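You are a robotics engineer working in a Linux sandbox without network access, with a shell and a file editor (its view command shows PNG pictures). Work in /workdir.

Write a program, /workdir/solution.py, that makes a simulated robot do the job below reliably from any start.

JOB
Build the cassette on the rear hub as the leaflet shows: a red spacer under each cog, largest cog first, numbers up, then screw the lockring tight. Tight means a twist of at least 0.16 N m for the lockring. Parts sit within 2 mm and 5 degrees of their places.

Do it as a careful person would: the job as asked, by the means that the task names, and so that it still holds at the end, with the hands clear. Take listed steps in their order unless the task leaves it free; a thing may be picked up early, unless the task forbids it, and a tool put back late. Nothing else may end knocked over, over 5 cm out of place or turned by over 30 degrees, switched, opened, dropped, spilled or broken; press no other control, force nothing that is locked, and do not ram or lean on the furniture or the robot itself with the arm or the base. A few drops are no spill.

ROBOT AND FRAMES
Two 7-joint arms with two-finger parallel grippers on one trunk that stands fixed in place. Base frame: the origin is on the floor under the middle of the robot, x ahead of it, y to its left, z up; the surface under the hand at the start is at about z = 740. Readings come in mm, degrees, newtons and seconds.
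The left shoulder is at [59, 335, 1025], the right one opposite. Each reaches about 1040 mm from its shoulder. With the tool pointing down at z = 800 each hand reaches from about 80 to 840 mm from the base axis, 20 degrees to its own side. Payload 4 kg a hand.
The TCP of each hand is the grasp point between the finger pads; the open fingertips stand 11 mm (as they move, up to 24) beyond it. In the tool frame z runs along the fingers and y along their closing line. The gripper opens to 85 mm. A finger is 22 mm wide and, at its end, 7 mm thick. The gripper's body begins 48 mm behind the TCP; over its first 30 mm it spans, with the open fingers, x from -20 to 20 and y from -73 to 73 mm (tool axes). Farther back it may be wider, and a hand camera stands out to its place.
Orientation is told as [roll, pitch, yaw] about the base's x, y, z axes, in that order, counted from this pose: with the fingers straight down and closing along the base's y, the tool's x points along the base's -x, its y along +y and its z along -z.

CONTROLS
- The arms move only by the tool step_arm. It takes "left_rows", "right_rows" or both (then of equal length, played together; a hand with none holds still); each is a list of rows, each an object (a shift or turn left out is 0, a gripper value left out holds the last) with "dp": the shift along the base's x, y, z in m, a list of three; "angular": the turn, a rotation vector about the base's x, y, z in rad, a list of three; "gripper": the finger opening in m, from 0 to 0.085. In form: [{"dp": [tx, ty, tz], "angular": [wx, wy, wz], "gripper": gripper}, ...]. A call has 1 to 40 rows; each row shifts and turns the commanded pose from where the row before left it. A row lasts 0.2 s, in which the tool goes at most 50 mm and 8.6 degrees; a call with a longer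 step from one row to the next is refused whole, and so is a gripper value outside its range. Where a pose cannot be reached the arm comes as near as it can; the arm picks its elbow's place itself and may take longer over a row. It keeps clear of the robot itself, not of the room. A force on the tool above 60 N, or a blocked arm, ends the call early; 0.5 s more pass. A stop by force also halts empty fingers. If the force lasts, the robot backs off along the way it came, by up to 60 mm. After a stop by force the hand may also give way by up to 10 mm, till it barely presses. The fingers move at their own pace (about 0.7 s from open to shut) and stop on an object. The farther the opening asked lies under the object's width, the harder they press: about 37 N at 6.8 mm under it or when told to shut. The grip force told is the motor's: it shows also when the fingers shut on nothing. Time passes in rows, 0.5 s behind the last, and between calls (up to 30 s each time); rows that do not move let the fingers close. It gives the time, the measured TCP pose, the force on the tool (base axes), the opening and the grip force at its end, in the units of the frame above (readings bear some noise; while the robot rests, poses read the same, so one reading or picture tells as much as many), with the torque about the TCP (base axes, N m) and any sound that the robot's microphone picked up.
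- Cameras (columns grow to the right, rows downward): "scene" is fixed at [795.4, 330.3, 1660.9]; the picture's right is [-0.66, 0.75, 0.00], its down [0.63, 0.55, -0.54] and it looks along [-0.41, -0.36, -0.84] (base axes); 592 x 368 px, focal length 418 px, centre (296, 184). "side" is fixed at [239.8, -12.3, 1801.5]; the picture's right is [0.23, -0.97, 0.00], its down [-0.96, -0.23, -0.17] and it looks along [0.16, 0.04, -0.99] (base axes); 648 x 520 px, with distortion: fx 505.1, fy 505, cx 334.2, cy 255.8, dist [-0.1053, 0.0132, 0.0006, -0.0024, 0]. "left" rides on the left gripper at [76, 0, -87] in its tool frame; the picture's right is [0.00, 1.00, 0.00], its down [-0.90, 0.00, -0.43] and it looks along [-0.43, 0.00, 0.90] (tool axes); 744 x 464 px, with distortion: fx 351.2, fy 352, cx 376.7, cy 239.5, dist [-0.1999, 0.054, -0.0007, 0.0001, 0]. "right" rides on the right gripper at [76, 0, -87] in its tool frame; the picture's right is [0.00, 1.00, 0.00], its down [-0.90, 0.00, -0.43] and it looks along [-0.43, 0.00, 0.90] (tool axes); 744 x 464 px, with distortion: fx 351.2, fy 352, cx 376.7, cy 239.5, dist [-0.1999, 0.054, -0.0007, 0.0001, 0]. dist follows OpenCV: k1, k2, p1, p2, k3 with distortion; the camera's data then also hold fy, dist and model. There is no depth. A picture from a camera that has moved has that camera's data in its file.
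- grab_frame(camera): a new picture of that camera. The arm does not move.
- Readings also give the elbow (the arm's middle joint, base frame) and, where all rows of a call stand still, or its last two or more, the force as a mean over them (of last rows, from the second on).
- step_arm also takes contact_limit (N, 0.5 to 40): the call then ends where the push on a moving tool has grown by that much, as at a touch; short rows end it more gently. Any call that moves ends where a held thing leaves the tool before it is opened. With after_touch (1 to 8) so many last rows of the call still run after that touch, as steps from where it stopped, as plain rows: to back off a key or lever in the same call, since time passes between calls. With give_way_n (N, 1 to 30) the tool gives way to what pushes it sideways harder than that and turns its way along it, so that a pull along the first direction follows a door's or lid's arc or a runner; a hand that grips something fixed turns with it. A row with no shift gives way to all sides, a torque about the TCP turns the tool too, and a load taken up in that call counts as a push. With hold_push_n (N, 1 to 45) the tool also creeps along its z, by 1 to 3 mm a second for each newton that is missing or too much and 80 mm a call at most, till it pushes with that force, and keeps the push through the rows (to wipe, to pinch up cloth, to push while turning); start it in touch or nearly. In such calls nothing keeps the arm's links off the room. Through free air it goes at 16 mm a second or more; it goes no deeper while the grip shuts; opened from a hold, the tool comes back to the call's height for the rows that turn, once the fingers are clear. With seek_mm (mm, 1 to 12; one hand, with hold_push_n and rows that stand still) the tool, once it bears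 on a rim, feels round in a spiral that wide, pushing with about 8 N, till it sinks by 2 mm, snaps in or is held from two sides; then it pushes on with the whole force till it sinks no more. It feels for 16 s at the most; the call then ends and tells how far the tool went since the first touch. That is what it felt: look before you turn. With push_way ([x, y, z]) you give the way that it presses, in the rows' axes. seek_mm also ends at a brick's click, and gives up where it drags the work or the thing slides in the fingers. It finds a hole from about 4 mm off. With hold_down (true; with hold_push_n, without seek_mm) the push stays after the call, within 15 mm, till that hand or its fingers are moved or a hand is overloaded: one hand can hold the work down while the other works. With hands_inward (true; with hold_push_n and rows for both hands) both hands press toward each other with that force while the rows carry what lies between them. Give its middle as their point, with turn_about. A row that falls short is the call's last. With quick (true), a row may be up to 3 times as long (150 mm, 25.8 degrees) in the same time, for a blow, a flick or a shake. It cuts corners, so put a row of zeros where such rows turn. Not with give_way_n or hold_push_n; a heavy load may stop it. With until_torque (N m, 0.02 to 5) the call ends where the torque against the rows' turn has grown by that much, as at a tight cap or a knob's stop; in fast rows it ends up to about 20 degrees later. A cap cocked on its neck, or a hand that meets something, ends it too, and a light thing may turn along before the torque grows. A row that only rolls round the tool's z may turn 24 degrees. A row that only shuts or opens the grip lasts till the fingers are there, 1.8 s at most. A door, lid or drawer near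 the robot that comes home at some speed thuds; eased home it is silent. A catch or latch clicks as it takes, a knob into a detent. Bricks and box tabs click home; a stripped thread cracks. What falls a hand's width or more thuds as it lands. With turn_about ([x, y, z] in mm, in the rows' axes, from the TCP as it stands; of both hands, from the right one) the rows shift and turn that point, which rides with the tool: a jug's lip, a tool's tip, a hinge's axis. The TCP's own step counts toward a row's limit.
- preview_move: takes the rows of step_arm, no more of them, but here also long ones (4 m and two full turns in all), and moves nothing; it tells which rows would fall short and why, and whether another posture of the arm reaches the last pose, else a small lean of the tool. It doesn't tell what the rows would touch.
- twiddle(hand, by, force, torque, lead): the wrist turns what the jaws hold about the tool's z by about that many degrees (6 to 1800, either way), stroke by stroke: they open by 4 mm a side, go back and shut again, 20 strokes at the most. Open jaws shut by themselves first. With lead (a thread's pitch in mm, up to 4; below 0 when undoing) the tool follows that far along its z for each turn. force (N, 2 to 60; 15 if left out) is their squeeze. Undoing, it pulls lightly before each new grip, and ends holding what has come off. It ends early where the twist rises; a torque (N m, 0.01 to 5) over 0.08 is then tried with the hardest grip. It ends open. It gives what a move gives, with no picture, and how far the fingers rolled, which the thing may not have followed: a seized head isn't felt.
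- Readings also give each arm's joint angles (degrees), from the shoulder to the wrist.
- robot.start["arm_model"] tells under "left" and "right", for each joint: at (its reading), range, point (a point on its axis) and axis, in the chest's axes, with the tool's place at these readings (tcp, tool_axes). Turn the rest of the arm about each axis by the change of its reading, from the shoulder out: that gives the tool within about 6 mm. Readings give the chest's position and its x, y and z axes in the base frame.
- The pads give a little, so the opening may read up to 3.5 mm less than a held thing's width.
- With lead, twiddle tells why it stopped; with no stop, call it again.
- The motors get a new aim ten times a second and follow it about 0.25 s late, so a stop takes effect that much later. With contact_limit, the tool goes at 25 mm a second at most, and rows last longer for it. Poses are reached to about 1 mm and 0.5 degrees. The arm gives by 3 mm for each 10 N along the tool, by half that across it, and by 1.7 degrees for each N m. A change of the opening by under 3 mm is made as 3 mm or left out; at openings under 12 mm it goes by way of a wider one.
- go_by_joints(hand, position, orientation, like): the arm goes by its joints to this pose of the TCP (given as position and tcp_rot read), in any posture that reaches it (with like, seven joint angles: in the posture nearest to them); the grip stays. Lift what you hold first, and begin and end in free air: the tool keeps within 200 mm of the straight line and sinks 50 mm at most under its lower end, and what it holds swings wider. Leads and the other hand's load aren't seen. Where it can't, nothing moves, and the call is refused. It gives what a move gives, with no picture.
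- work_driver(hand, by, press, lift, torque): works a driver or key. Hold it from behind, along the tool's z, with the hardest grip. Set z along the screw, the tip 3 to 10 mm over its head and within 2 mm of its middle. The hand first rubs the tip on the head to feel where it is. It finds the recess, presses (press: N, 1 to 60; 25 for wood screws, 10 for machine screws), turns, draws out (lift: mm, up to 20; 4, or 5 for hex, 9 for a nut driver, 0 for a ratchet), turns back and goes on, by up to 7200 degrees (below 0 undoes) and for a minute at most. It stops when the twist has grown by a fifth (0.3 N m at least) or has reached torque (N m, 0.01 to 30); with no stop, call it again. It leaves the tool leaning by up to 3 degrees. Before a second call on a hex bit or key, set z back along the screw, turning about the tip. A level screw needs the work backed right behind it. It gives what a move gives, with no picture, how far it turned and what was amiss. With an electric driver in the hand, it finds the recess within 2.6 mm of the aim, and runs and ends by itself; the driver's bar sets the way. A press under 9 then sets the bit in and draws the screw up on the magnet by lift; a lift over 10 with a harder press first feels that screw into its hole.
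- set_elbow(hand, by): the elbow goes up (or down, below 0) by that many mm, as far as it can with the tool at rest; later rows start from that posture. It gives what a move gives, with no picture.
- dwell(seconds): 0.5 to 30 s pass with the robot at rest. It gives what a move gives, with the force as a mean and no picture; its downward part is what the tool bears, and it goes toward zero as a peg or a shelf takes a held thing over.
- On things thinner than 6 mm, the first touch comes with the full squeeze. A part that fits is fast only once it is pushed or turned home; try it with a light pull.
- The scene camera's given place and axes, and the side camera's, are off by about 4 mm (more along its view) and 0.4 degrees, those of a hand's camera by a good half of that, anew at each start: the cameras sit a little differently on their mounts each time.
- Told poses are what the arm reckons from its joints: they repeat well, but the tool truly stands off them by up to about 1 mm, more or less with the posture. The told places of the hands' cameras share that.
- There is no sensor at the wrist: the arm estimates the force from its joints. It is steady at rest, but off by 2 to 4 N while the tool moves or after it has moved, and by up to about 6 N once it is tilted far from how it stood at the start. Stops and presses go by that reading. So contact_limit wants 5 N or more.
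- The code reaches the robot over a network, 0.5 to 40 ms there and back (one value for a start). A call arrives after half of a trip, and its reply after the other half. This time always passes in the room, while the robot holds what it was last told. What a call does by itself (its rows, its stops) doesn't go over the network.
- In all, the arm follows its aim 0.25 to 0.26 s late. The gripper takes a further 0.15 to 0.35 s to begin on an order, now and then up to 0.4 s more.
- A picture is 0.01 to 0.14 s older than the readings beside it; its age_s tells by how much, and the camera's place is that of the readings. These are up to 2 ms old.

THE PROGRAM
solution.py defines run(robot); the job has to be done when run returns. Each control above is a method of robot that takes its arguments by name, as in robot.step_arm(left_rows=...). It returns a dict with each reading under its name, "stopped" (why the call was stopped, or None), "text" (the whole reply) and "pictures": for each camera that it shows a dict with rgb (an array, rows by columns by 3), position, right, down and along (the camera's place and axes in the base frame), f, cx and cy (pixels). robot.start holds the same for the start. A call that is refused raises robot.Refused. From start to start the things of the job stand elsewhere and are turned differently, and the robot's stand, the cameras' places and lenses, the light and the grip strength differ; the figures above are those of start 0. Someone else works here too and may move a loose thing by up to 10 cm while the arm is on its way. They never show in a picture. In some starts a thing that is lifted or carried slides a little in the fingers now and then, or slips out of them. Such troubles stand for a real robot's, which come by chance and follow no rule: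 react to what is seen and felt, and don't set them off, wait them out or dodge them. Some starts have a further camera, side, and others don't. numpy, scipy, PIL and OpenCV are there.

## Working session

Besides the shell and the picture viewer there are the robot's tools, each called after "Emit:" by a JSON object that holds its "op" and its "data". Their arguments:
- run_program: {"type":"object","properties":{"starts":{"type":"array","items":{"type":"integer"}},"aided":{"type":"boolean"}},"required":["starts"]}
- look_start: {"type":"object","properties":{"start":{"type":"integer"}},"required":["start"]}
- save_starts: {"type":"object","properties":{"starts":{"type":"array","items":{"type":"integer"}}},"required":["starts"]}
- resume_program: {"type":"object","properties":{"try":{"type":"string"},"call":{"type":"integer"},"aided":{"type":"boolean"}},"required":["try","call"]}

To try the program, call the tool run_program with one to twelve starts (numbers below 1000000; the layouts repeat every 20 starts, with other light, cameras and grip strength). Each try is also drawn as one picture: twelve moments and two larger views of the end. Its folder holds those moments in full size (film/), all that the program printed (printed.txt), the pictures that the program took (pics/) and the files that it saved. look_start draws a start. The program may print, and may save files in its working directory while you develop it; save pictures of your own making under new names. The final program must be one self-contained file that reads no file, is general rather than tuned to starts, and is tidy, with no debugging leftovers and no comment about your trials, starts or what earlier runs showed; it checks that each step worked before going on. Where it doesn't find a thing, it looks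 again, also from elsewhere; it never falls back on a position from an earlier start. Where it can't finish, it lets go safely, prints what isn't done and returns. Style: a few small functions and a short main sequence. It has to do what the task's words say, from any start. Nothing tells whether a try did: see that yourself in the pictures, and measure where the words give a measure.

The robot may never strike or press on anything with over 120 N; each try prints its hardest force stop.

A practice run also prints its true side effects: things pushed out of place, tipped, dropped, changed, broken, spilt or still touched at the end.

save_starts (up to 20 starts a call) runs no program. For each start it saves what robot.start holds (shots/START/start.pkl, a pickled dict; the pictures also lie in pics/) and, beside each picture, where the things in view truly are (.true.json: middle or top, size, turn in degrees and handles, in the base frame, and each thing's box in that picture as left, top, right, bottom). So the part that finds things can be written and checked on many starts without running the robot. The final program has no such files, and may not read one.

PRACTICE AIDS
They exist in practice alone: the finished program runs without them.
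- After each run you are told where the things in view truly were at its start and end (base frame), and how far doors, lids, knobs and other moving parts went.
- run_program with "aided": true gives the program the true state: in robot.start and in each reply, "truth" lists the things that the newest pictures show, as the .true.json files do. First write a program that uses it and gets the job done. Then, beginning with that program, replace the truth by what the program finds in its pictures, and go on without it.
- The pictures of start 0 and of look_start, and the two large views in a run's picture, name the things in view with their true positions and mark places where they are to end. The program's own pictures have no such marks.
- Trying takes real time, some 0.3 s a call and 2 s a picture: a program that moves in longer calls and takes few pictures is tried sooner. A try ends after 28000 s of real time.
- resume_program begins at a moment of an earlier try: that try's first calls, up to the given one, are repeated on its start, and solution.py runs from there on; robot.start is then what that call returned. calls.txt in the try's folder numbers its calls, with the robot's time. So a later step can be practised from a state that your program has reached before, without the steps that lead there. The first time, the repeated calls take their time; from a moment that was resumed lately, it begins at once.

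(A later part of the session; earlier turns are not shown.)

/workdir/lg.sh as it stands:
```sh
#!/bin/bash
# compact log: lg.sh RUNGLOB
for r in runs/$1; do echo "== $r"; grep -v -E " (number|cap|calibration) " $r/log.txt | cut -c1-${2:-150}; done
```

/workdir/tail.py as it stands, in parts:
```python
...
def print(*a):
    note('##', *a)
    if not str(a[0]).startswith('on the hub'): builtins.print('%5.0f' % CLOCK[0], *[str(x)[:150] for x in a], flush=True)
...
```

Emit:
{"op": "run_program", "data": {"starts": [4315,4336,4357,4378,4399,5000,5021,5042,5063,5084,5105,5273]}}

```text
start 4315: the program ran to its end; ended at 1070 s after 647 calls; force stops 0; side effects: none; picture: runs/080_start4315/film.png
truly, at the start (base frame, mm): cassette spacer middle [424.0, 257.0, 755.0], turned -90.0 degrees; twenty-one-tooth cog middle [620.0, 236.0, 761.0], turned -90.0 degrees; cassette spacer middle [424.0, 188.0, 755.0], turned -90.0 degrees; nineteen-tooth cog middle [685.0, 140.0, 761.0], turned -90.0 degrees; cassette spacer middle [424.0, 119.0, 755.0], turned -90.0 degrees; seventeen-tooth cog middle [685.0, -38.0, 761.0], turned -90.0 degrees; cassette spacer middle [424.0, 50.0, 755.0], turned -90.0 degrees; sixteen-tooth cog middle [617.0, -139.0, 761.0], turned -89.0 degrees; cassette spacer middle [424.0, -19.0, 755.0], turned -90.0 degrees; fifteen-tooth cog middle [508.0, 248.0, 761.0], turned -90.0 degrees; cassette spacer middle [424.0, -88.0, 755.0], turned -90.0 degrees; fourteen-tooth cog middle [512.0, 153.0, 761.0], turned -90.0 degrees; cassette spacer middle [424.0, -157.0, 755.0], turned -90.0 degrees; thirteen-tooth cog middle [512.0, -53.0, 761.0], turned -90.0 degrees; cassette spacer middle [492.0, 50.0, 755.0], turned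 -90.0 degrees; twelve-tooth cog middle [508.0, -148.0, 761.0], turned -90.0 degrees
truly, at the end (base frame, mm): cassette spacer middle [575.0, 50.0, 862.0], turned -92.0 degrees; twenty-one-tooth cog middle [575.0, 50.0, 856.0], turned -90.0 degrees; cassette spacer middle [575.0, 50.0, 871.0], turned -92.0 degrees; nineteen-tooth cog middle [575.0, 50.0, 860.0], turned -91.0 degrees; cassette spacer middle [575.0, 50.0, 880.0], turned -90.0 degrees; seventeen-tooth cog middle [575.0, 50.0, 864.0], turned -91.0 degrees; cassette spacer middle [575.0, 50.0, 884.0], turned -90.0 degrees; sixteen-tooth cog middle [575.0, 50.0, 869.0], turned -91.0 degrees; cassette spacer middle [575.0, 50.0, 875.0], turned -91.0 degrees; fifteen-tooth cog middle [575.0, 50.0, 873.0], turned -90.0 degrees; cassette spacer middle [575.0, 50.0, 867.0], turned -91.0 degrees; fourteen-tooth cog middle [575.0, 50.0, 878.0], turned -90.0 degrees; cassette spacer middle [575.0, 50.0, 858.0], turned -90.0 degrees; thirteen-tooth cog middle [575.0, 50.0, 882.0], turned -90.0 degrees; cassette spacer middle [575.0, 50.0, 853.0], turned -90.0 degrees; twelve-tooth cog middle [575.0, 50.0, 887.0], turned -90.0 degrees
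 1063 The cassette is built and the lockring is tight.
sim 1070 s, real 1644 s, 88 pictures {'step_arm': 1261, 'go_by_joints': 8, 'grab_frame': 136, 'preview_move': 16, 'twiddle': 190}

start 4336: the program ran to its end; ended at 1158 s after 680 calls; force stops 0; side effects: none; picture: runs/080_start4336/film.png
truly, at the start (base frame, mm): cassette spacer middle [424.0, 207.0, 755.0], turned -90.0 degrees; twenty-one-tooth cog middle [620.0, 186.0, 761.0], turned -90.0 degrees; cassette spacer middle [424.0, 138.0, 755.0], turned -90.0 degrees; nineteen-tooth cog middle [685.0, 90.0, 761.0], turned -90.0 degrees; cassette spacer middle [424.0, 69.0, 755.0], turned -90.0 degrees; seventeen-tooth cog middle [685.0, -88.0, 761.0], turned -90.0 degrees; cassette spacer middle [424.0, 0.0, 755.0], turned -90.0 degrees; sixteen-tooth cog middle [618.0, -190.0, 761.0], turned -90.0 degrees; cassette spacer middle [424.0, -69.0, 755.0], turned -90.0 degrees; fifteen-tooth cog middle [508.0, 198.0, 761.0], turned -90.0 degrees; cassette spacer middle [424.0, -138.0, 755.0], turned -90.0 degrees; fourteen-tooth cog middle [512.0, 103.0, 761.0], turned -90.0 degrees; cassette spacer middle [424.0, -207.0, 755.0], turned -90.0 degrees; thirteen-tooth cog middle [512.0, -103.0, 761.0], turned -90.0 degrees; cassette spacer middle [492.0, 0.0, 755.0], turned -90.0 degrees; twelve-tooth cog middle [508.0, -198.0, 761.0], turned -90.0 degrees
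truly, at the end (base frame, mm): cassette spacer middle [575.0, 0.0, 862.0], turned -90.0 degrees; twenty-one-tooth cog middle [575.0, 0.0, 856.0], turned -90.0 degrees; cassette spacer middle [575.0, 0.0, 871.0], turned -90.0 degrees; nineteen-tooth cog middle [575.0, 0.0, 860.0], turned -90.0 degrees; cassette spacer middle [575.0, 0.0, 880.0], turned -91.0 degrees; seventeen-tooth cog middle [575.0, 0.0, 864.0], turned -89.0 degrees; cassette spacer middle [575.0, 0.0, 884.0], turned -90.0 degrees; sixteen-tooth cog middle [575.0, 0.0, 869.0], turned -90.0 degrees; cassette spacer middle [575.0, 0.0, 875.0], turned -90.0 degrees; fifteen-tooth cog middle [575.0, 0.0, 873.0], turned -90.0 degrees; cassette spacer middle [575.0, 0.0, 867.0], turned -90.0 degrees; fourteen-tooth cog middle [575.0, 0.0, 878.0], turned -90.0 degrees; cassette spacer middle [575.0, 0.0, 858.0], turned -88.0 degrees; thirteen-tooth cog middle [575.0, 1.0, 882.0], turned -90.0 degrees; cassette spacer middle [575.0, 0.0, 853.0], turned -91.0 degrees; twelve-tooth cog middle [575.0, 0.0, 887.0], turned -90.0 degrees
 1151 The cassette is built and the lockring is tight.
sim 1158 s, real 1643 s, 96 pictures {'step_arm': 1272, 'grab_frame': 145, 'go_by_joints': 6, 'preview_move': 9, 'twiddle': 178}

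start 4357: the program ran to its end; ended at 1212 s after 726 calls; force stops 0; side effects: none; picture: runs/080_start4357/film.png
truly, at the start (base frame, mm): cassette spacer middle [374.0, 157.0, 755.0], turned -90.0 degrees; twenty-one-tooth cog middle [570.0, 136.0, 761.0], turned -90.0 degrees; cassette spacer middle [374.0, 88.0, 755.0], turned -90.0 degrees; nineteen-tooth cog middle [635.0, 40.0, 761.0], turned -90.0 degrees; cassette spacer middle [374.0, 19.0, 755.0], turned -90.0 degrees; seventeen-tooth cog middle [635.0, -138.0, 761.0], turned -90.0 degrees; cassette spacer middle [374.0, -50.0, 755.0], turned -90.0 degrees; sixteen-tooth cog middle [568.0, -240.0, 761.0], turned -90.0 degrees; cassette spacer middle [374.0, -119.0, 755.0], turned -90.0 degrees; fifteen-tooth cog middle [458.0, 148.0, 761.0], turned -90.0 degrees; cassette spacer middle [374.0, -188.0, 755.0], turned -90.0 degrees; fourteen-tooth cog middle [462.0, 53.0, 761.0], turned -90.0 degrees; cassette spacer middle [374.0, -257.0, 755.0], turned -90.0 degrees; thirteen-tooth cog middle [462.0, -153.0, 761.0], turned -90.0 degrees; cassette spacer middle [442.0, -50.0, 755.0], turned -90.0 degrees; twelve-tooth cog middle [458.0, -248.0, 761.0], turned -90.0 degrees
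truly, at the end (base frame, mm): cassette spacer middle [525.0, -50.0, 862.0], turned -90.0 degrees; twenty-one-tooth cog middle [525.0, -50.0, 856.0], turned -91.0 degrees; cassette spacer middle [525.0, -50.0, 871.0], turned -91.0 degrees; nineteen-tooth cog middle [525.0, -50.0, 860.0], turned -90.0 degrees; cassette spacer middle [525.0, -50.0, 880.0], turned -85.0 degrees; seventeen-tooth cog middle [525.0, -50.0, 864.0], turned -89.0 degrees; cassette spacer middle [525.0, -50.0, 884.0], turned -89.0 degrees; sixteen-tooth cog middle [525.0, -50.0, 869.0], turned -90.0 degrees; cassette spacer middle [525.0, -50.0, 875.0], turned -89.0 degrees; fifteen-tooth cog middle [525.0, -50.0, 873.0], turned -90.0 degrees; cassette spacer middle [525.0, -50.0, 867.0], turned -89.0 degrees; fourteen-tooth cog middle [525.0, -50.0, 878.0], turned -90.0 degrees; cassette spacer middle [525.0, -50.0, 858.0], turned -90.0 degrees; thirteen-tooth cog middle [525.0, -50.0, 882.0], turned -90.0 degrees; cassette spacer middle [525.0, -50.0, 853.0], turned -90.0 degrees; twelve-tooth cog middle [525.0, -49.0, 887.0], turned -90.0 degrees
 1203 The cassette is built and the lockring is tight.
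sim 1212 s, real 1849 s, 111 pictures {'step_arm': 1458, 'grab_frame': 171, 'go_by_joints': 9, 'preview_move': 10, 'twiddle': 166}

start 4378: the program ran to its end; ended at 1085 s after 656 calls; force stops 0; side effects: none; picture: runs/080_start4378/film.png
truly, at the start (base frame, mm): cassette spacer middle [424.0, 157.0, 755.0], turned -90.0 degrees; twenty-one-tooth cog middle [620.0, 136.0, 761.0], turned -90.0 degrees; cassette spacer middle [424.0, 88.0, 755.0], turned -90.0 degrees; nineteen-tooth cog middle [685.0, 40.0, 761.0], turned -90.0 degrees; cassette spacer middle [425.0, 19.0, 755.0], turned -92.0 degrees; seventeen-tooth cog middle [685.0, -138.0, 761.0], turned -90.0 degrees; cassette spacer middle [424.0, -50.0, 755.0], turned -90.0 degrees; sixteen-tooth cog middle [618.0, -240.0, 761.0], turned -90.0 degrees; cassette spacer middle [424.0, -119.0, 755.0], turned -90.0 degrees; fifteen-tooth cog middle [508.0, 148.0, 761.0], turned -90.0 degrees; cassette spacer middle [424.0, -188.0, 755.0], turned -90.0 degrees; fourteen-tooth cog middle [512.0, 53.0, 761.0], turned -90.0 degrees; cassette spacer middle [424.0, -257.0, 755.0], turned -90.0 degrees; thirteen-tooth cog middle [512.0, -153.0, 761.0], turned -90.0 degrees; cassette spacer middle [492.0, -50.0, 755.0], turned -90.0 degrees; twelve-tooth cog middle [508.0, -248.0, 761.0], turned -90.0 degrees
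truly, at the end (base frame, mm): cassette spacer middle [575.0, -50.0, 862.0], turned -89.0 degrees; twenty-one-tooth cog middle [575.0, -50.0, 856.0], turned -91.0 degrees; cassette spacer middle [575.0, -50.0, 871.0], turned -91.0 degrees; nineteen-tooth cog middle [575.0, -50.0, 860.0], turned -90.0 degrees; cassette spacer middle [575.0, -50.0, 880.0], turned -91.0 degrees; seventeen-tooth cog middle [575.0, -50.0, 864.0], turned -90.0 degrees; cassette spacer middle [575.0, -50.0, 884.0], turned -90.0 degrees; sixteen-tooth cog middle [575.0, -50.0, 869.0], turned -90.0 degrees; cassette spacer middle [575.0, -50.0, 875.0], turned -91.0 degrees; fifteen-tooth cog middle [575.0, -50.0, 873.0], turned -89.0 degrees; cassette spacer middle [575.0, -50.0, 867.0], turned -89.0 degrees; fourteen-tooth cog middle [575.0, -50.0, 878.0], turned -90.0 degrees; cassette spacer middle [575.0, -50.0, 858.0], turned -88.0 degrees; thirteen-tooth cog middle [575.0, -50.0, 882.0], turned -90.0 degrees; cassette spacer middle [575.0, -50.0, 853.0], turned -89.0 degrees; twelve-tooth cog middle [575.0, -50.0, 887.0], turned -90.0 degrees
 1079 The cassette is built and the lockring is tight.
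sim 1086 s, real 1611 s, 90 pictures {'step_arm': 1216, 'go_by_joints': 8, 'grab_frame': 158, 'preview_move': 10, 'twiddle': 175}

start 4399: the program ran to its end; ended at 984 s after 620 calls; force stops 0; side effects: none; picture: runs/080_start4399/film.png
truly, at the start (base frame, mm): cassette spacer middle [374.0, 257.0, 755.0], turned -90.0 degrees; twenty-one-tooth cog middle [570.0, 236.0, 761.0], turned -90.0 degrees; cassette spacer middle [374.0, 188.0, 755.0], turned -90.0 degrees; nineteen-tooth cog middle [635.0, 140.0, 761.0], turned -90.0 degrees; cassette spacer middle [374.0, 119.0, 755.0], turned -90.0 degrees; seventeen-tooth cog middle [635.0, -38.0, 761.0], turned -90.0 degrees; cassette spacer middle [374.0, 50.0, 755.0], turned -90.0 degrees; sixteen-tooth cog middle [568.0, -140.0, 761.0], turned -90.0 degrees; cassette spacer middle [374.0, -19.0, 755.0], turned -90.0 degrees; fifteen-tooth cog middle [458.0, 248.0, 761.0], turned -90.0 degrees; cassette spacer middle [374.0, -88.0, 755.0], turned -90.0 degrees; fourteen-tooth cog middle [462.0, 153.0, 761.0], turned -90.0 degrees; cassette spacer middle [374.0, -157.0, 755.0], turned -90.0 degrees; thirteen-tooth cog middle [462.0, -53.0, 761.0], turned -90.0 degrees; cassette spacer middle [442.0, 50.0, 755.0], turned -90.0 degrees; twelve-tooth cog middle [458.0, -148.0, 761.0], turned -90.0 degrees
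truly, at the end (base frame, mm): cassette spacer middle [525.0, 50.0, 858.0], turned -90.0 degrees; twenty-one-tooth cog middle [525.0, 51.0, 856.0], turned -90.0 degrees; cassette spacer middle [525.0, 50.0, 871.0], turned -94.0 degrees; nineteen-tooth cog middle [525.0, 50.0, 860.0], turned -90.0 degrees; cassette spacer middle [525.0, 50.0, 880.0], turned -90.0 degrees; seventeen-tooth cog middle [525.0, 50.0, 864.0], turned -90.0 degrees; cassette spacer middle [525.0, 50.0, 884.0], turned -91.0 degrees; sixteen-tooth cog middle [525.0, 50.0, 869.0], turned -89.0 degrees; cassette spacer middle [525.0, 50.0, 875.0], turned -90.0 degrees; fifteen-tooth cog middle [525.0, 51.0, 873.0], turned -90.0 degrees; cassette spacer middle [525.0, 50.0, 867.0], turned -88.0 degrees; fourteen-tooth cog middle [525.0, 50.0, 878.0], turned -90.0 degrees; cassette spacer middle [525.0, 50.0, 862.0], turned -87.0 degrees; thirteen-tooth cog middle [525.0, 51.0, 882.0], turned -90.0 degrees; cassette spacer middle [525.0, 50.0, 853.0], turned -89.0 degrees; twelve-tooth cog middle [525.0, 50.0, 887.0], turned -91.0 degrees
  978 The cassette is built and the lockring is tight.
sim 984 s, real 1547 s, 90 pictures {'step_arm': 1231, 'grab_frame': 135, 'go_by_joints': 15, 'preview_move': 18, 'twiddle': 120}

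start 5000: the program ran to its end; ended at 119 s after 64 calls; force stops 0; side effects: none; picture: runs/080_start5000/film.png
truly, at the start (base frame, mm): cassette spacer middle [374.0, 207.0, 755.0], turned -90.0 degrees; twenty-one-tooth cog middle [570.0, 186.0, 761.0], turned -90.0 degrees; cassette spacer middle [374.0, 138.0, 755.0], turned -90.0 degrees; nineteen-tooth cog middle [635.0, 90.0, 761.0], turned -90.0 degrees; cassette spacer middle [374.0, 69.0, 755.0], turned -90.0 degrees; seventeen-tooth cog middle [635.0, -88.0, 761.0], turned -90.0 degrees; cassette spacer middle [374.0, 0.0, 755.0], turned -90.0 degrees; sixteen-tooth cog middle [568.0, -190.0, 761.0], turned -90.0 degrees; cassette spacer middle [374.0, -69.0, 755.0], turned -90.0 degrees; fifteen-tooth cog middle [458.0, 198.0, 761.0], turned -90.0 degrees; cassette spacer middle [374.0, -138.0, 755.0], turned -90.0 degrees; fourteen-tooth cog middle [462.0, 103.0, 761.0], turned -90.0 degrees; cassette spacer middle [374.0, -207.0, 755.0], turned -90.0 degrees; thirteen-tooth cog middle [462.0, -103.0, 761.0], turned -90.0 degrees; cassette spacer middle [442.0, 0.0, 755.0], turned -90.0 degrees; twelve-tooth cog middle [458.0, -198.0, 761.0], turned -90.0 degrees
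truly, at the end (base frame, mm): cassette spacer middle [374.0, 207.0, 755.0], turned -90.0 degrees; twenty-one-tooth cog middle [570.0, 186.0, 761.0], turned -90.0 degrees; cassette spacer middle [374.0, 138.0, 755.0], turned -90.0 degrees; nineteen-tooth cog middle [635.0, 90.0, 761.0], turned -90.0 degrees; cassette spacer middle [374.0, 69.0, 755.0], turned -90.0 degrees; seventeen-tooth cog middle [635.0, -88.0, 761.0], turned -90.0 degrees; cassette spacer middle [374.0, 0.0, 755.0], turned -90.0 degrees; sixteen-tooth cog middle [568.0, -190.0, 761.0], turned -90.0 degrees; cassette spacer middle [374.0, -69.0, 755.0], turned -90.0 degrees; fifteen-tooth cog middle [458.0, 198.0, 761.0], turned -90.0 degrees; cassette spacer middle [374.0, -138.0, 755.0], turned -90.0 degrees; fourteen-tooth cog middle [462.0, 103.0, 761.0], turned -90.0 degrees; cassette spacer middle [374.0, -207.0, 755.0], turned -90.0 degrees; thirteen-tooth cog middle [462.0, -103.0, 761.0], turned -90.0 degrees; cassette spacer middle [442.0, 0.0, 755.0], turned -90.0 degrees; twelve-tooth cog middle [458.0, -198.0, 761.0], turned -90.0 degrees
  108 Stopped (the axle was not felt). Not done: spacer 1, 21T cog, spacer 2, 19T cog, spacer 3, 17T cog, spacer 4, 16T cog, spacer 5, 15T cog, spacer 6, 14
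sim 119 s, real 139 s, 20 pictures {'step_arm': 82, 'go_by_joints': 11, 'grab_frame': 44}

start 5021: the program ran to its end; ended at 1284 s after 745 calls; force stops 0; side effects: none; picture: runs/080_start5021/film.png
truly, at the start (base frame, mm): cassette spacer middle [424.0, 257.0, 755.0], turned -90.0 degrees; twenty-one-tooth cog middle [620.0, 236.0, 761.0], turned -90.0 degrees; cassette spacer middle [424.0, 188.0, 755.0], turned -90.0 degrees; nineteen-tooth cog middle [685.0, 140.0, 761.0], turned -90.0 degrees; cassette spacer middle [424.0, 119.0, 755.0], turned -90.0 degrees; seventeen-tooth cog middle [685.0, -38.0, 761.0], turned -90.0 degrees; cassette spacer middle [424.0, 50.0, 755.0], turned -90.0 degrees; sixteen-tooth cog middle [618.0, -140.0, 761.0], turned -90.0 degrees; cassette spacer middle [423.0, -19.0, 755.0], turned -90.0 degrees; fifteen-tooth cog middle [508.0, 250.0, 761.0], turned -87.0 degrees; cassette spacer middle [424.0, -88.0, 755.0], turned -90.0 degrees; fourteen-tooth cog middle [512.0, 153.0, 761.0], turned -90.0 degrees; cassette spacer middle [424.0, -157.0, 755.0], turned -90.0 degrees; thirteen-tooth cog middle [512.0, -53.0, 761.0], turned -90.0 degrees; cassette spacer middle [492.0, 50.0, 755.0], turned -90.0 degrees; twelve-tooth cog middle [508.0, -148.0, 761.0], turned -90.0 degrees
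truly, at the end (base frame, mm): cassette spacer middle [575.0, 50.0, 862.0], turned -92.0 degrees; twenty-one-tooth cog middle [575.0, 50.0, 856.0], turned -90.0 degrees; cassette spacer middle [575.0, 50.0, 871.0], turned -88.0 degrees; nineteen-tooth cog middle [575.0, 50.0, 860.0], turned -90.0 degrees; cassette spacer middle [575.0, 50.0, 880.0], turned -90.0 degrees; seventeen-tooth cog middle [575.0, 50.0, 864.0], turned -90.0 degrees; cassette spacer middle [575.0, 50.0, 884.0], turned -91.0 degrees; sixteen-tooth cog middle [575.0, 50.0, 869.0], turned -90.0 degrees; cassette spacer middle [575.0, 50.0, 875.0], turned -90.0 degrees; fifteen-tooth cog middle [575.0, 51.0, 873.0], turned -90.0 degrees; cassette spacer middle [575.0, 50.0, 867.0], turned -89.0 degrees; fourteen-tooth cog middle [575.0, 51.0, 878.0], turned -90.0 degrees; cassette spacer middle [575.0, 50.0, 858.0], turned -89.0 degrees; thirteen-tooth cog middle [575.0, 50.0, 882.0], turned -90.0 degrees; cassette spacer middle [575.0, 50.0, 853.0], turned -89.0 degrees; twelve-tooth cog middle [575.0, 50.0, 887.0], turned -90.0 degrees
 1278 The cassette is built and the lockring is tight.
sim 1284 s, real 1757 s, 106 pictures {'step_arm': 1337, 'go_by_joints': 8, 'grab_frame': 152, 'preview_move': 10, 'twiddle': 207}

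start 5042: the program ran to its end; ended at 1197 s after 740 calls; force stops 0; side effects: none; picture: runs/080_start5042/film.png
truly, at the start (base frame, mm): cassette spacer middle [474.0, 257.0, 755.0], turned -90.0 degrees; twenty-one-tooth cog middle [670.0, 236.0, 761.0], turned -90.0 degrees; cassette spacer middle [474.0, 188.0, 755.0], turned -90.0 degrees; nineteen-tooth cog middle [735.0, 140.0, 761.0], turned -90.0 degrees; cassette spacer middle [474.0, 119.0, 755.0], turned -90.0 degrees; seventeen-tooth cog middle [735.0, -38.0, 761.0], turned -90.0 degrees; cassette spacer middle [474.0, 50.0, 755.0], turned -90.0 degrees; sixteen-tooth cog middle [668.0, -140.0, 761.0], turned -90.0 degrees; cassette spacer middle [474.0, -19.0, 755.0], turned -90.0 degrees; fifteen-tooth cog middle [558.0, 248.0, 761.0], turned -90.0 degrees; cassette spacer middle [474.0, -88.0, 755.0], turned -90.0 degrees; fourteen-tooth cog middle [562.0, 153.0, 761.0], turned -90.0 degrees; cassette spacer middle [474.0, -157.0, 755.0], turned -90.0 degrees; thirteen-tooth cog middle [562.0, -53.0, 761.0], turned -90.0 degrees; cassette spacer middle [541.0, 51.0, 755.0], turned -91.0 degrees; twelve-tooth cog middle [558.0, -148.0, 761.0], turned -90.0 degrees
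truly, at the end (base frame, mm): twenty-one-tooth cog middle [625.0, 50.0, 856.0], turned -91.0 degrees; cassette spacer middle [625.0, 50.0, 871.0], turned -91.0 degrees; nineteen-tooth cog middle [625.0, 50.0, 860.0], turned -90.0 degrees; cassette spacer middle [625.0, 50.0, 880.0], turned -86.0 degrees; seventeen-tooth cog middle [625.0, 50.0, 864.0], turned -91.0 degrees; cassette spacer middle [625.0, 50.0, 884.0], turned -89.0 degrees; sixteen-tooth cog middle [625.0, 50.0, 869.0], turned -90.0 degrees; cassette spacer middle [625.0, 50.0, 875.0], turned -93.0 degrees; fifteen-tooth cog middle [625.0, 50.0, 873.0], turned -90.0 degrees; cassette spacer middle [625.0, 50.0, 867.0], turned -89.0 degrees; fourteen-tooth cog middle [625.0, 51.0, 878.0], turned -90.0 degrees; cassette spacer middle [625.0, 50.0, 858.0], turned -88.0 degrees; thirteen-tooth cog middle [625.0, 50.0, 882.0], turned -90.0 degrees; cassette spacer middle [625.0, 50.0, 853.0], turned -91.0 degrees; twelve-tooth cog middle [625.0, 51.0, 887.0], turned -90.0 degrees; lockring middle [625.0, 50.0, 889.0], turned -103.0 degrees
  796 12T cog: the grasp missed
 1189 The cassette is built and the lockring is tight.
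sim 1197 s, real 1940 s, 123 pictures {'step_arm': 1513, 'grab_frame': 217, 'go_by_joints': 7, 'preview_move': 20, 'twiddle': 138}

start 5063: the program ran to its end; ended at 970 s after 616 calls; force stops 0; side effects: none; picture: runs/080_start5063/film.png
truly, at the start (base frame, mm): cassette spacer middle [324.0, 157.0, 755.0], turned -90.0 degrees; twenty-one-tooth cog middle [520.0, 136.0, 761.0], turned -90.0 degrees; cassette spacer middle [324.0, 88.0, 755.0], turned -90.0 degrees; nineteen-tooth cog middle [585.0, 40.0, 761.0], turned -90.0 degrees; cassette spacer middle [324.0, 19.0, 755.0], turned -90.0 degrees; seventeen-tooth cog middle [585.0, -138.0, 761.0], turned -90.0 degrees; cassette spacer middle [324.0, -50.0, 755.0], turned -90.0 degrees; sixteen-tooth cog middle [518.0, -240.0, 761.0], turned -90.0 degrees; cassette spacer middle [324.0, -119.0, 755.0], turned -90.0 degrees; fifteen-tooth cog middle [408.0, 148.0, 761.0], turned -90.0 degrees; cassette spacer middle [324.0, -188.0, 755.0], turned -90.0 degrees; fourteen-tooth cog middle [412.0, 53.0, 761.0], turned -90.0 degrees; cassette spacer middle [324.0, -257.0, 755.0], turned -90.0 degrees; thirteen-tooth cog middle [412.0, -153.0, 761.0], turned -90.0 degrees; cassette spacer middle [392.0, -50.0, 755.0], turned -90.0 degrees; twelve-tooth cog middle [408.0, -248.0, 761.0], turned -89.0 degrees
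truly, at the end (base frame, mm): cassette spacer middle [475.0, -50.0, 862.0], turned -92.0 degrees; twenty-one-tooth cog middle [475.0, -50.0, 856.0], turned -90.0 degrees; cassette spacer middle [475.0, -50.0, 871.0], turned -90.0 degrees; nineteen-tooth cog middle [475.0, -49.0, 860.0], turned -90.0 degrees; cassette spacer middle [475.0, -50.0, 880.0], turned -90.0 degrees; seventeen-tooth cog middle [475.0, -49.0, 864.0], turned -89.0 degrees; cassette spacer middle [475.0, -50.0, 884.0], turned -90.0 degrees; sixteen-tooth cog middle [475.0, -50.0, 869.0], turned -90.0 degrees; cassette spacer middle [475.0, -50.0, 875.0], turned -90.0 degrees; fifteen-tooth cog middle [475.0, -50.0, 873.0], turned -90.0 degrees; cassette spacer middle [475.0, -50.0, 867.0], turned -92.0 degrees; fourteen-tooth cog middle [475.0, -50.0, 878.0], turned -90.0 degrees; cassette spacer middle [475.0, -50.0, 858.0], turned -91.0 degrees; thirteen-tooth cog middle [475.0, -50.0, 882.0], turned -90.0 degrees; cassette spacer middle [475.0, -50.0, 853.0], turned -90.0 degrees; twelve-tooth cog middle [475.0, -50.0, 887.0], turned -90.0 degrees
  964 The cassette is built and the lockring is tight.
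sim 970 s, real 1484 s, 90 pictures {'step_arm': 1167, 'grab_frame': 154, 'go_by_joints': 5, 'preview_move': 10, 'twiddle': 115}

start 5084: the program ran to its end; ended at 1128 s after 685 calls; force stops 0; side effects: none; picture: runs/080_start5084/film.png
truly, at the start (base frame, mm): cassette spacer middle [274.0, 157.0, 755.0], turned -90.0 degrees; twenty-one-tooth cog middle [470.0, 136.0, 761.0], turned -90.0 degrees; cassette spacer middle [274.0, 88.0, 755.0], turned -90.0 degrees; nineteen-tooth cog middle [535.0, 40.0, 761.0], turned -90.0 degrees; cassette spacer middle [274.0, 19.0, 755.0], turned -90.0 degrees; seventeen-tooth cog middle [535.0, -138.0, 761.0], turned -90.0 degrees; cassette spacer middle [274.0, -50.0, 755.0], turned -90.0 degrees; sixteen-tooth cog middle [468.0, -240.0, 761.0], turned -90.0 degrees; cassette spacer middle [274.0, -119.0, 755.0], turned -90.0 degrees; fifteen-tooth cog middle [358.0, 148.0, 761.0], turned -90.0 degrees; cassette spacer middle [274.0, -188.0, 755.0], turned -90.0 degrees; fourteen-tooth cog middle [363.0, 53.0, 761.0], turned -91.0 degrees; cassette spacer middle [274.0, -257.0, 755.0], turned -90.0 degrees; thirteen-tooth cog middle [362.0, -153.0, 761.0], turned -90.0 degrees; cassette spacer middle [342.0, -50.0, 755.0], turned -90.0 degrees; twelve-tooth cog middle [358.0, -248.0, 761.0], turned -90.0 degrees
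truly, at the end (base frame, mm): cassette spacer middle [425.0, -50.0, 862.0], turned -92.0 degrees; twenty-one-tooth cog middle [425.0, -50.0, 856.0], turned -89.0 degrees; cassette spacer middle [425.0, -50.0, 871.0], turned -89.0 degrees; nineteen-tooth cog middle [425.0, -50.0, 860.0], turned -90.0 degrees; cassette spacer middle [425.0, -50.0, 880.0], turned -91.0 degrees; seventeen-tooth cog middle [425.0, -49.0, 864.0], turned -90.0 degrees; cassette spacer middle [425.0, -50.0, 884.0], turned -90.0 degrees; sixteen-tooth cog middle [425.0, -49.0, 869.0], turned -90.0 degrees; cassette spacer middle [425.0, -50.0, 875.0], turned -91.0 degrees; fifteen-tooth cog middle [425.0, -50.0, 873.0], turned -90.0 degrees; cassette spacer middle [425.0, -50.0, 867.0], turned -91.0 degrees; fourteen-tooth cog middle [425.0, -50.0, 878.0], turned -90.0 degrees; cassette spacer middle [425.0, -50.0, 858.0], turned -88.0 degrees; thirteen-tooth cog middle [425.0, -49.0, 882.0], turned -90.0 degrees; cassette spacer middle [425.0, -50.0, 853.0], turned -89.0 degrees; twelve-tooth cog middle [425.0, -50.0, 887.0], turned -90.0 degrees
 1119 The cassette is built and the lockring is tight.
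sim 1128 s, real 1625 s, 98 pictures {'step_arm': 1282, 'go_by_joints': 8, 'grab_frame': 143, 'preview_move': 13, 'twiddle': 147}

start 5105: the program ran to its end; ended at 1181 s after 725 calls; force stops 0; side effects: none; picture: runs/080_start5105/film.png
truly, at the start (base frame, mm): cassette spacer middle [424.0, 257.0, 755.0], turned -90.0 degrees; twenty-one-tooth cog middle [620.0, 236.0, 761.0], turned -90.0 degrees; cassette spacer middle [424.0, 188.0, 755.0], turned -90.0 degrees; nineteen-tooth cog middle [685.0, 140.0, 761.0], turned -90.0 degrees; cassette spacer middle [424.0, 119.0, 755.0], turned -90.0 degrees; seventeen-tooth cog middle [685.0, -38.0, 761.0], turned -90.0 degrees; cassette spacer middle [424.0, 50.0, 755.0], turned -90.0 degrees; sixteen-tooth cog middle [618.0, -140.0, 761.0], turned -90.0 degrees; cassette spacer middle [424.0, -19.0, 755.0], turned -90.0 degrees; fifteen-tooth cog middle [508.0, 248.0, 761.0], turned -90.0 degrees; cassette spacer middle [424.0, -88.0, 755.0], turned -90.0 degrees; fourteen-tooth cog middle [512.0, 153.0, 761.0], turned -90.0 degrees; cassette spacer middle [424.0, -157.0, 755.0], turned -90.0 degrees; thirteen-tooth cog middle [512.0, -53.0, 761.0], turned -90.0 degrees; cassette spacer middle [492.0, 50.0, 755.0], turned -90.0 degrees; twelve-tooth cog middle [508.0, -148.0, 761.0], turned -90.0 degrees
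truly, at the end (base frame, mm): cassette spacer middle [575.0, 50.0, 862.0], turned -94.0 degrees; twenty-one-tooth cog middle [575.0, 50.0, 856.0], turned -90.0 degrees; cassette spacer middle [575.0, 50.0, 871.0], turned -93.0 degrees; nineteen-tooth cog middle [575.0, 50.0, 860.0], turned -91.0 degrees; cassette spacer middle [575.0, 50.0, 880.0], turned -89.0 degrees; seventeen-tooth cog middle [575.0, 50.0, 864.0], turned -91.0 degrees; cassette spacer middle [575.0, 50.0, 884.0], turned -91.0 degrees; sixteen-tooth cog middle [575.0, 50.0, 869.0], turned -91.0 degrees; cassette spacer middle [575.0, 50.0, 875.0], turned -91.0 degrees; fifteen-tooth cog middle [575.0, 50.0, 873.0], turned -90.0 degrees; cassette spacer middle [575.0, 50.0, 867.0], turned -93.0 degrees; fourteen-tooth cog middle [575.0, 50.0, 878.0], turned -89.0 degrees; cassette spacer middle [575.0, 50.0, 858.0], turned -91.0 degrees; thirteen-tooth cog middle [575.0, 50.0, 882.0], turned -90.0 degrees; cassette spacer middle [575.0, 50.0, 853.0], turned -91.0 degrees; twelve-tooth cog middle [575.0, 50.0, 887.0], turned -90.0 degrees
 1175 The cassette is built and the lockring is tight.
sim 1181 s, real 2338 s, 108 pictures {'step_arm': 1942, 'grab_frame': 190, 'go_by_joints': 6, 'preview_move': 18, 'twiddle': 137}

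start 5273: the program ran to its end; ended at 1086 s after 661 calls; force stops 0; side effects: none; picture: runs/080_start5273/film.png
truly, at the start (base frame, mm): cassette spacer middle [474.0, 107.0, 755.0], turned -90.0 degrees; twenty-one-tooth cog middle [670.0, 86.0, 761.0], turned -90.0 degrees; cassette spacer middle [474.0, 38.0, 755.0], turned -90.0 degrees; nineteen-tooth cog middle [735.0, -10.0, 761.0], turned -90.0 degrees; cassette spacer middle [474.0, -31.0, 755.0], turned -90.0 degrees; seventeen-tooth cog middle [735.0, -188.0, 761.0], turned -90.0 degrees; cassette spacer middle [474.0, -100.0, 755.0], turned -90.0 degrees; sixteen-tooth cog middle [668.0, -290.0, 761.0], turned -90.0 degrees; cassette spacer middle [474.0, -169.0, 755.0], turned -90.0 degrees; fifteen-tooth cog middle [558.0, 98.0, 761.0], turned -90.0 degrees; cassette spacer middle [474.0, -238.0, 755.0], turned -90.0 degrees; fourteen-tooth cog middle [562.0, 3.0, 761.0], turned -90.0 degrees; cassette spacer middle [474.0, -307.0, 755.0], turned -90.0 degrees; thirteen-tooth cog middle [562.0, -203.0, 761.0], turned -90.0 degrees; cassette spacer middle [542.0, -100.0, 755.0], turned -90.0 degrees; twelve-tooth cog middle [558.0, -298.0, 761.0], turned -90.0 degrees
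truly, at the end (base frame, mm): cassette spacer middle [625.0, -100.0, 862.0], turned -86.0 degrees; twenty-one-tooth cog middle [625.0, -99.0, 856.0], turned -89.0 degrees; cassette spacer middle [625.0, -100.0, 871.0], turned -90.0 degrees; nineteen-tooth cog middle [625.0, -99.0, 860.0], turned -90.0 degrees; cassette spacer middle [625.0, -100.0, 880.0], turned -89.0 degrees; seventeen-tooth cog middle [625.0, -100.0, 864.0], turned -90.0 degrees; cassette spacer middle [625.0, -100.0, 884.0], turned -90.0 degrees; sixteen-tooth cog middle [625.0, -100.0, 869.0], turned -90.0 degrees; cassette spacer middle [625.0, -100.0, 875.0], turned -92.0 degrees; fifteen-tooth cog middle [625.0, -99.0, 873.0], turned -90.0 degrees; cassette spacer middle [625.0, -100.0, 867.0], turned -90.0 degrees; fourteen-tooth cog middle [625.0, -100.0, 878.0], turned -90.0 degrees; cassette spacer middle [625.0, -100.0, 858.0], turned -88.0 degrees; thirteen-tooth cog middle [625.0, -100.0, 882.0], turned -89.0 degrees; cassette spacer middle [625.0, -100.0, 853.0], turned -88.0 degrees; twelve-tooth cog middle [625.0, -100.0, 887.0], turned -88.0 degrees
 1079 The cassette is built and the lockring is tight.
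sim 1086 s, real 2112 s, 101 pictures {'step_arm': 1788, 'go_by_joints': 11, 'grab_frame': 145, 'preview_move': 9, 'twiddle': 119}
```

```bash
cd /workdir; cp -r src src_080; cat runs/080_start5000/log.txt | cut -c1-260; cut -c1-230 runs/080_start5000/joints.txt | sed -n 1,24p
```

```text
    6 p1 cap [525.1, 1.9, 889.7]/[-0.0, 0.0, -0.0] 0.99
    8 p2 cap [523.0, 1.4, 889.7]/[0.0, 0.0, 0.0] 1.0
    9 p3 cap [526.7, 1.8, 889.7]/[0.0, -0.0, -0.0] 0.92
   13 p4 cap [522.4, 0.3, 889.7]/[-0.0, 0.0, -0.0] 0.99
   15 p5 cap [523.4, 0.9, 889.7]/[-0.0, 0.0, -0.0] 1.0
   19 p6 cap [525.2, 3.8, 889.7]/[0.0, -0.0, -0.0] 1.0
   19 p6 calibration [524.43, 1.74, 901.29, 0.29, 1.68, 0.78, -0.08, -0.08, 0.16] [-0.25, 0.68, 0.44, -0.03, -1.3, -0.01, -0.08, -0.52, 0.12, -0.4, 0.97, 0.41]
   49 p8 cap [525.0, 1.9, 889.7]/[0.0, -0.0, 0.0] 1.0
   50 p9 cap [522.7, 1.2, 889.7]/[0.0, 0.0, 0.0] 1.0
   51 p10 cap [527.0, 1.3, 889.7]/[-0.0, -0.0, 0.0] 0.88
   56 p11 cap [522.2, 0.2, 889.7]/[-0.0, 0.0, -0.0] 0.98
   57 p12 cap [523.4, 0.8, 889.7]/[-0.0, 0.0, -0.0] 1.0
   62 p13 cap [525.0, 3.8, 889.7]/[0.0, -0.0, -0.0] 0.99
   62 p13 calibration [524.35, 1.53, 902.13, 0.41, 1.81, 1.15, -0.16, -0.12, 0.15] [-0.89, 0.69, 0.56, -0.06, 0.02, -0.68, -0.14, 0.25, 0.46, -0.2, -0.15, 0.2]
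   88 p15 cap [525.2, 1.4, 889.7]/[0.0, -0.0, 0.0] 1.0
   89 p16 cap [522.8, 1.7, 889.7]/[0.0, 0.0, -0.0] 1.0
   90 p17 cap [526.7, 1.2, 889.7]/[-0.0, -0.0, 0.0] 0.9
   95 p18 cap [522.4, 0.5, 889.7]/[-0.0, 0.0, -0.0] 0.98
   96 p19 cap [523.4, 1.1, 889.7]/[-0.0, 0.0, -0.0] 1.0
  101 p20 cap [525.0, 3.8, 889.7]/[0.0, -0.0, 0.0] 1.0
  101 p20 calibration [524.34, 1.64, 901.62, 0.05, 1.69, 0.91, -0.14, 0.02, -0.01] [-0.05, 0.42, -0.0, 0.01, 0.48, -0.36, -0.14, 0.38, 0.11, -0.01, -0.36, -0.26]
  108 p20 ## Stopped (the axle was not felt). Not done: spacer 1, 21T cog, spacer 2, 19T cog, spacer 3, 17T cog, spacer 4, 16T cog, spacer 5, 15T cog, spacer 6, 14T cog, spacer 7, 13T cog, spacer 8, 12T cog, lockring, tightening.
    2 step_ l [430, 376, 1054] J [-33, 12, -31, 94, 6, 77, 134] E [127, 380, 1437] r [421, -184, 1154] J [-3, 13, -33, 74, 7, 95, 151] E [150, -341, 1436] 
    4 go_by l [430, 376, 1054] J [-18, 10, -13, 94, 2, 76, 139] E [128, 358, 1439] r [421, -184, 1154] J [-3, 13, -33, 74, 7, 95, 151] E [151, -341, 1436] 
    6 step_ l [430, 376, 1054] J [-18, 10, -13, 94, 2, 76, 139] E [128, 358, 1439] r [514, -4, 1004] J [21, 40, -30, 62, 19, 83, 128] E [310, -239, 1351] 
    8 step_ l [430, 376, 1054] J [-18, 10, -13, 94, 2, 76, 139] E [128, 358, 1439] r [586, -3, 943] J [21, 50, -28, 52, 22, 82, 133] E [363, -220, 1295] 
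    9 step_ l [430, 376, 1054] J [-18, 10, -13, 94, 2, 76, 139] E [128, 358, 1439] r [522, 1, 935] J [21, 43, -30, 68, 21, 73, 127] E [330, -234, 1333] 
   13 step_ l [430, 376, 1054] J [-18, 10, -13, 94, 2, 76, 139] E [128, 358, 1439] r [526, 2, 933] J [38, 41, 4, 68, -3, 71, 3] E [281, -167, 1344] 
   15 step_ l [430, 376, 1054] J [-18, 10, -13, 94, 2, 76, 139] E [128, 358, 1439] r [546, 17, 1024] J [37, 42, 4, 48, -3, 90, 2] E [289, -164, 1336] 
   19 step_ l [430, 376, 1054] J [-18, 10, -13, 94, 2, 76, 139] E [128, 358, 1439] r [524, 1, 933] J [53, 43, 35, 70, -24, 75, -123] E [241, -103, 1329] 
   21 step_ l [430, 376, 1054] J [-18, 10, -13, 94, 2, 76, 139] E [128, 358, 1439] r [524, 0, 932] J [53, 43, 35, 70, -24, 75, -123] E [241, -103, 1329] 
   22 step_ l [430, 376, 1054] J [-18, 10, -13, 94, 2, 76, 139] E [128, 358, 1439] r [525, 2, 937] J [53, 43, 35, 69, -24, 75, -123] E [239, -102, 1330] 
   27 step_ l [430, 376, 1054] J [-18, 10, -13, 94, 2, 76, 139] E [128, 358, 1439] r [524, 2, 918] J [53, 44, 35, 71, -25, 73, -122] E [244, -99, 1325] 
   28 step_ l [430, 376, 1054] J [-18, 10, -13, 94, 2, 76, 139] E [128, 358, 1439] r [524, 1, 944] J [52, 43, 35, 68, -24, 76, -123] E [240, -106, 1332] 
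   31 step_ l [430, 376, 1054] J [-18, 10, -13, 94, 2, 76, 139] E [128, 358, 1439] r [431, -378, 1062] J [39, 12, 57, 95, -10, 78, -127] E [139, -277, 1435] 
   34 go_by l [430, 376, 1054] J [-18, 10, -13, 94, 2, 76, 139] E [128, 358, 1439] r [430, -377, 1062] J [-9, 9, -1, 93, 0, 78, -140] E [127, -346, 1440] 
   36 step_ l [399, 100, 1130] J [13, 16, -29, 75, 8, 92, 138] E [169, 311, 1431] r [430, -378, 1062] J [-9, 9, -1, 93, 0, 78, -140] E [127, -346, 1440] 
   39 step_ l [430, 376, 1053] J [-16, 10, -10, 95, 2, 76, 139] E [125, 354, 1440] r [431, -378, 1062] J [-8, 9, -1, 94, 0, 77, -140] E [125, -345, 1440] 
   47 step_ l [430, 376, 1053] J [-16, 10, -10, 95, 2, 76, 139] E [125, 354, 1440] r [507, -37, 1010] J [6, 44, -60, 67, 38, 88, 88] E [350, -308, 1329] 
   49 step_ l [430, 376, 1053] J [-16, 10, -10, 95, 2, 76, 139] E [125, 354, 1440] r [515, -3, 1004] J [10, 50, -65, 61, 44, 92, 114] E [374, -283, 1301] 
   50 step_ l [430, 376, 1053] J [-16, 10, -10, 95, 2, 76, 139] E [125, 354, 1440] r [584, -2, 944] J [12, 58, -61, 52, 48, 90, 120] E [410, -263, 1249] 
   51 step_ l [430, 376, 1053] J [-16, 10, -10, 95, 2, 76, 139] E [125, 354, 1440] r [522, 0, 934] J [9, 54, -63, 68, 47, 83, 111] E [395, -288, 1276] 
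   56 step_ l [430, 376, 1053] J [-16, 10, -10, 95, 2, 76, 139] E [125, 354, 1440] r [528, 1, 934] J [19, 45, -33, 66, 23, 75, -15] E [341, -238, 1325] 
   57 step_ l [430, 376, 1053] J [-16, 10, -10, 95, 2, 76, 139] E [125, 354, 1440] r [546, 18, 1024] J [24, 45, -32, 48, 22, 91, -11] E [333, -216, 1324] 
   62 step_ l [430, 376, 1053] J [-16, 10, -10, 95, 2, 76, 139] E [125, 354, 1440] r [524, 1, 933] J [34, 40, -2, 69, 1, 71, -141] E [288, -181, 1345] 
   64 step_ l [430, 376, 1053] J [-16, 10, -10, 95, 2, 76, 139] E [125, 354, 1440] r [524, 1, 933] J [34, 40, -2, 69, 1, 71, -141] E [288, -181, 1345] 
```

View /workdir/runs/080_start5000/film.png

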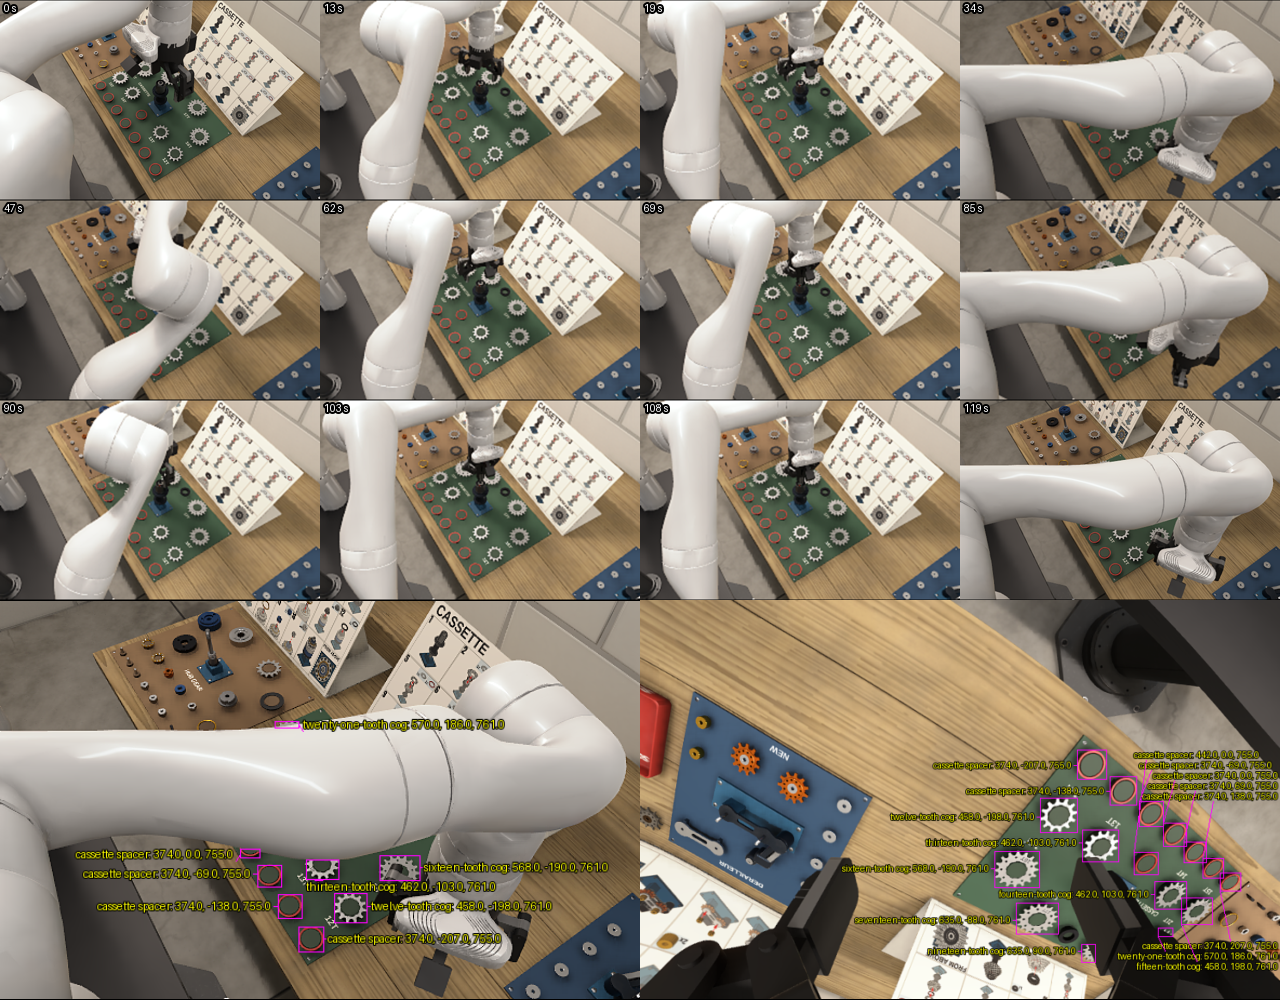

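```bash
cd /workdir && python - <<'E'
import glob,re,json,numpy as np
a=[];seen=set()
for f in sorted(glob.glob('runs/0[5678]*_start*/log.txt')):
    s=f.split('start')[1].split('/')[0]
    if s in seen: continue
    C=[json.loads(l[l.index('['):l.index(']')+1]) for l in open(f) if ' calibration ' in l]
    if len(C)==4 and len(C[0])==9:
        seen.add(s)
        for k in (0,2): a.append((C[k][2]-894,C[k+1][2]-894,*C[k+1][3:],int(s)))
a=np.array(a); np.set_printoptions(precision=2,suppress=True,linewidth=150)
print(len(a),a.mean(0),a.std(0)); o=np.argsort(a[:,0]); print(a[o[:5]]); print(a[o[-6:]])
E
grep -h "hanging\|pressed" runs/080_*/log.txt | wc -l; grep -h " twists" runs/080_*/log.txt | awk '{print $5}' | tr '\n' ' '; ./lg.sh 080_start5042 170 | grep -B6 -A14 "grasp missed"
```

```text
196 [  -0.21    0.79    0.05    0.44   -0.87   -0.02    0.04    0.   1880.72] [   2.53    0.4     1.32    1.41    2.58    0.12    0.11    0.13 1773.53]
[[  -9.53    1.21    0.69    3.8    -9.18   -0.1     0.12    0.07  212.  ]
 [  -6.38    0.51    2.16    3.21   -6.03   -0.05    0.24   -0.12 4378.  ]
 [  -6.2     0.71   -1.68   -0.01   -7.26   -0.     -0.      0.06 4294.  ]
 [  -5.51    1.01    0.53    0.04   -6.91   -0.15   -0.13   -0.08  300.  ]
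 [  -5.42    0.81    0.43    1.85   -5.53    0.03    0.02   -0.17 4378.  ]]
[[   4.67    1.23   -1.12    0.02    3.69   -0.23    0.24   -0.3  2869.  ]
 [   4.84    1.23   -0.66   -0.12    3.71   -0.11   -0.02    0.1    27.  ]
 [   5.02    0.83    0.54    1.18    4.89   -0.18    0.12   -0.06  414.  ]
 [   5.1     0.73   -0.11   -1.46    3.73   -0.21   -0.09    0.18 3168.  ]
 [   5.62    1.33   -0.22    2.23    4.47   -0.19    0.2    -0.12  310.  ]
 [   5.67    0.63    0.13    0.31    5.88   -0.1     0.17    0.    311.  ]]
123
0.05 0.21 0.18 0.05 0.26 0.25 0.03 0.27 0.25 0.07 0.18 0.24 0.15 0.26 0.06 0.13 0.18 0.17 0.05 0.45 0.05 0.37 -0.03 0.34 0.28 0.02 0.25 0.22 0.04 0.44   779 p105 seated [0.5, -0.1, -0.2]/[0.3, 2.4, 0.0] 0.82
  779 p105 ## on the hub: spacer 8
  782 p105 plan right [559.0, -150.7, 777.8]/[0.4, 9.1, -89.7] width 52.77 firm True cost 7.85
  786 p107 examine 12T cog [557.7, -146.0, 766.1]/[-0.0, 0.0, 0.1] 0.97 [1.0, 0.9510985612869263]
  786 p107 plan right [557.7, -148.9, 781.8]/[-0.0, 10.0, -89.9] width 52.77 firm True cost 8.16
  795 p107 picked [555.3, -148.5, 785.9]/[-0.6, 9.8, -89.7] 41.6 [1.4, -0.1, -1.8]
  796 p107 ## 12T cog: the grasp missed
  802 p108 seated None 0.59
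  804 p109 hanging None 0.62
  810 p110 hanging None 0.46
  817 p111 found 12T cog [565.6, -152.3, 762.3]/[7.3, 15.6, -8.0] 0.79
  820 p111 plan right [567.6, -157.1, 777.3]/[-17.2, 7.9, -131.7] width 52.77 firm True cost 8.35
  825 p113 examine 12T cog [564.9, -150.6, 765.0]/[7.2, 15.7, -7.9] 0.93 [0.9574877619743347, 0.9035615921020508]
  825 p113 plan right [566.1, -154.3, 780.5]/[-13.9, -0.3, -160.1] width 52.77 firm True cost 8.19
  835 p113 picked [566.6, -154.9, 779.8]/[-13.6, -0.6, -160.4] 52.8 [3.0, -2.7, -0.5]
  843 p114 load [0.3, -0.6, 0.5]/[1.2, 2.9, 0.9] 0.74
  846 p115 load [0.5, 0.5, 0.8]/[0.3, -0.3, 0.0] 0.65
  848 p115 aim [0.1, 0.5, -1.7]/[-0.2, -0.2, 0.1]
  850 p115 depth -1.6 [0.1, 0.4, 9.9] tips True
  850 p116 load [-0.2, -0.4, -0.2]/[1.1, -2.2, 0.3] 0.59
  850 p116 seen -1.52 [0.1, -0.0, -2.7]/[1.7, -2.5, 0.4]
```

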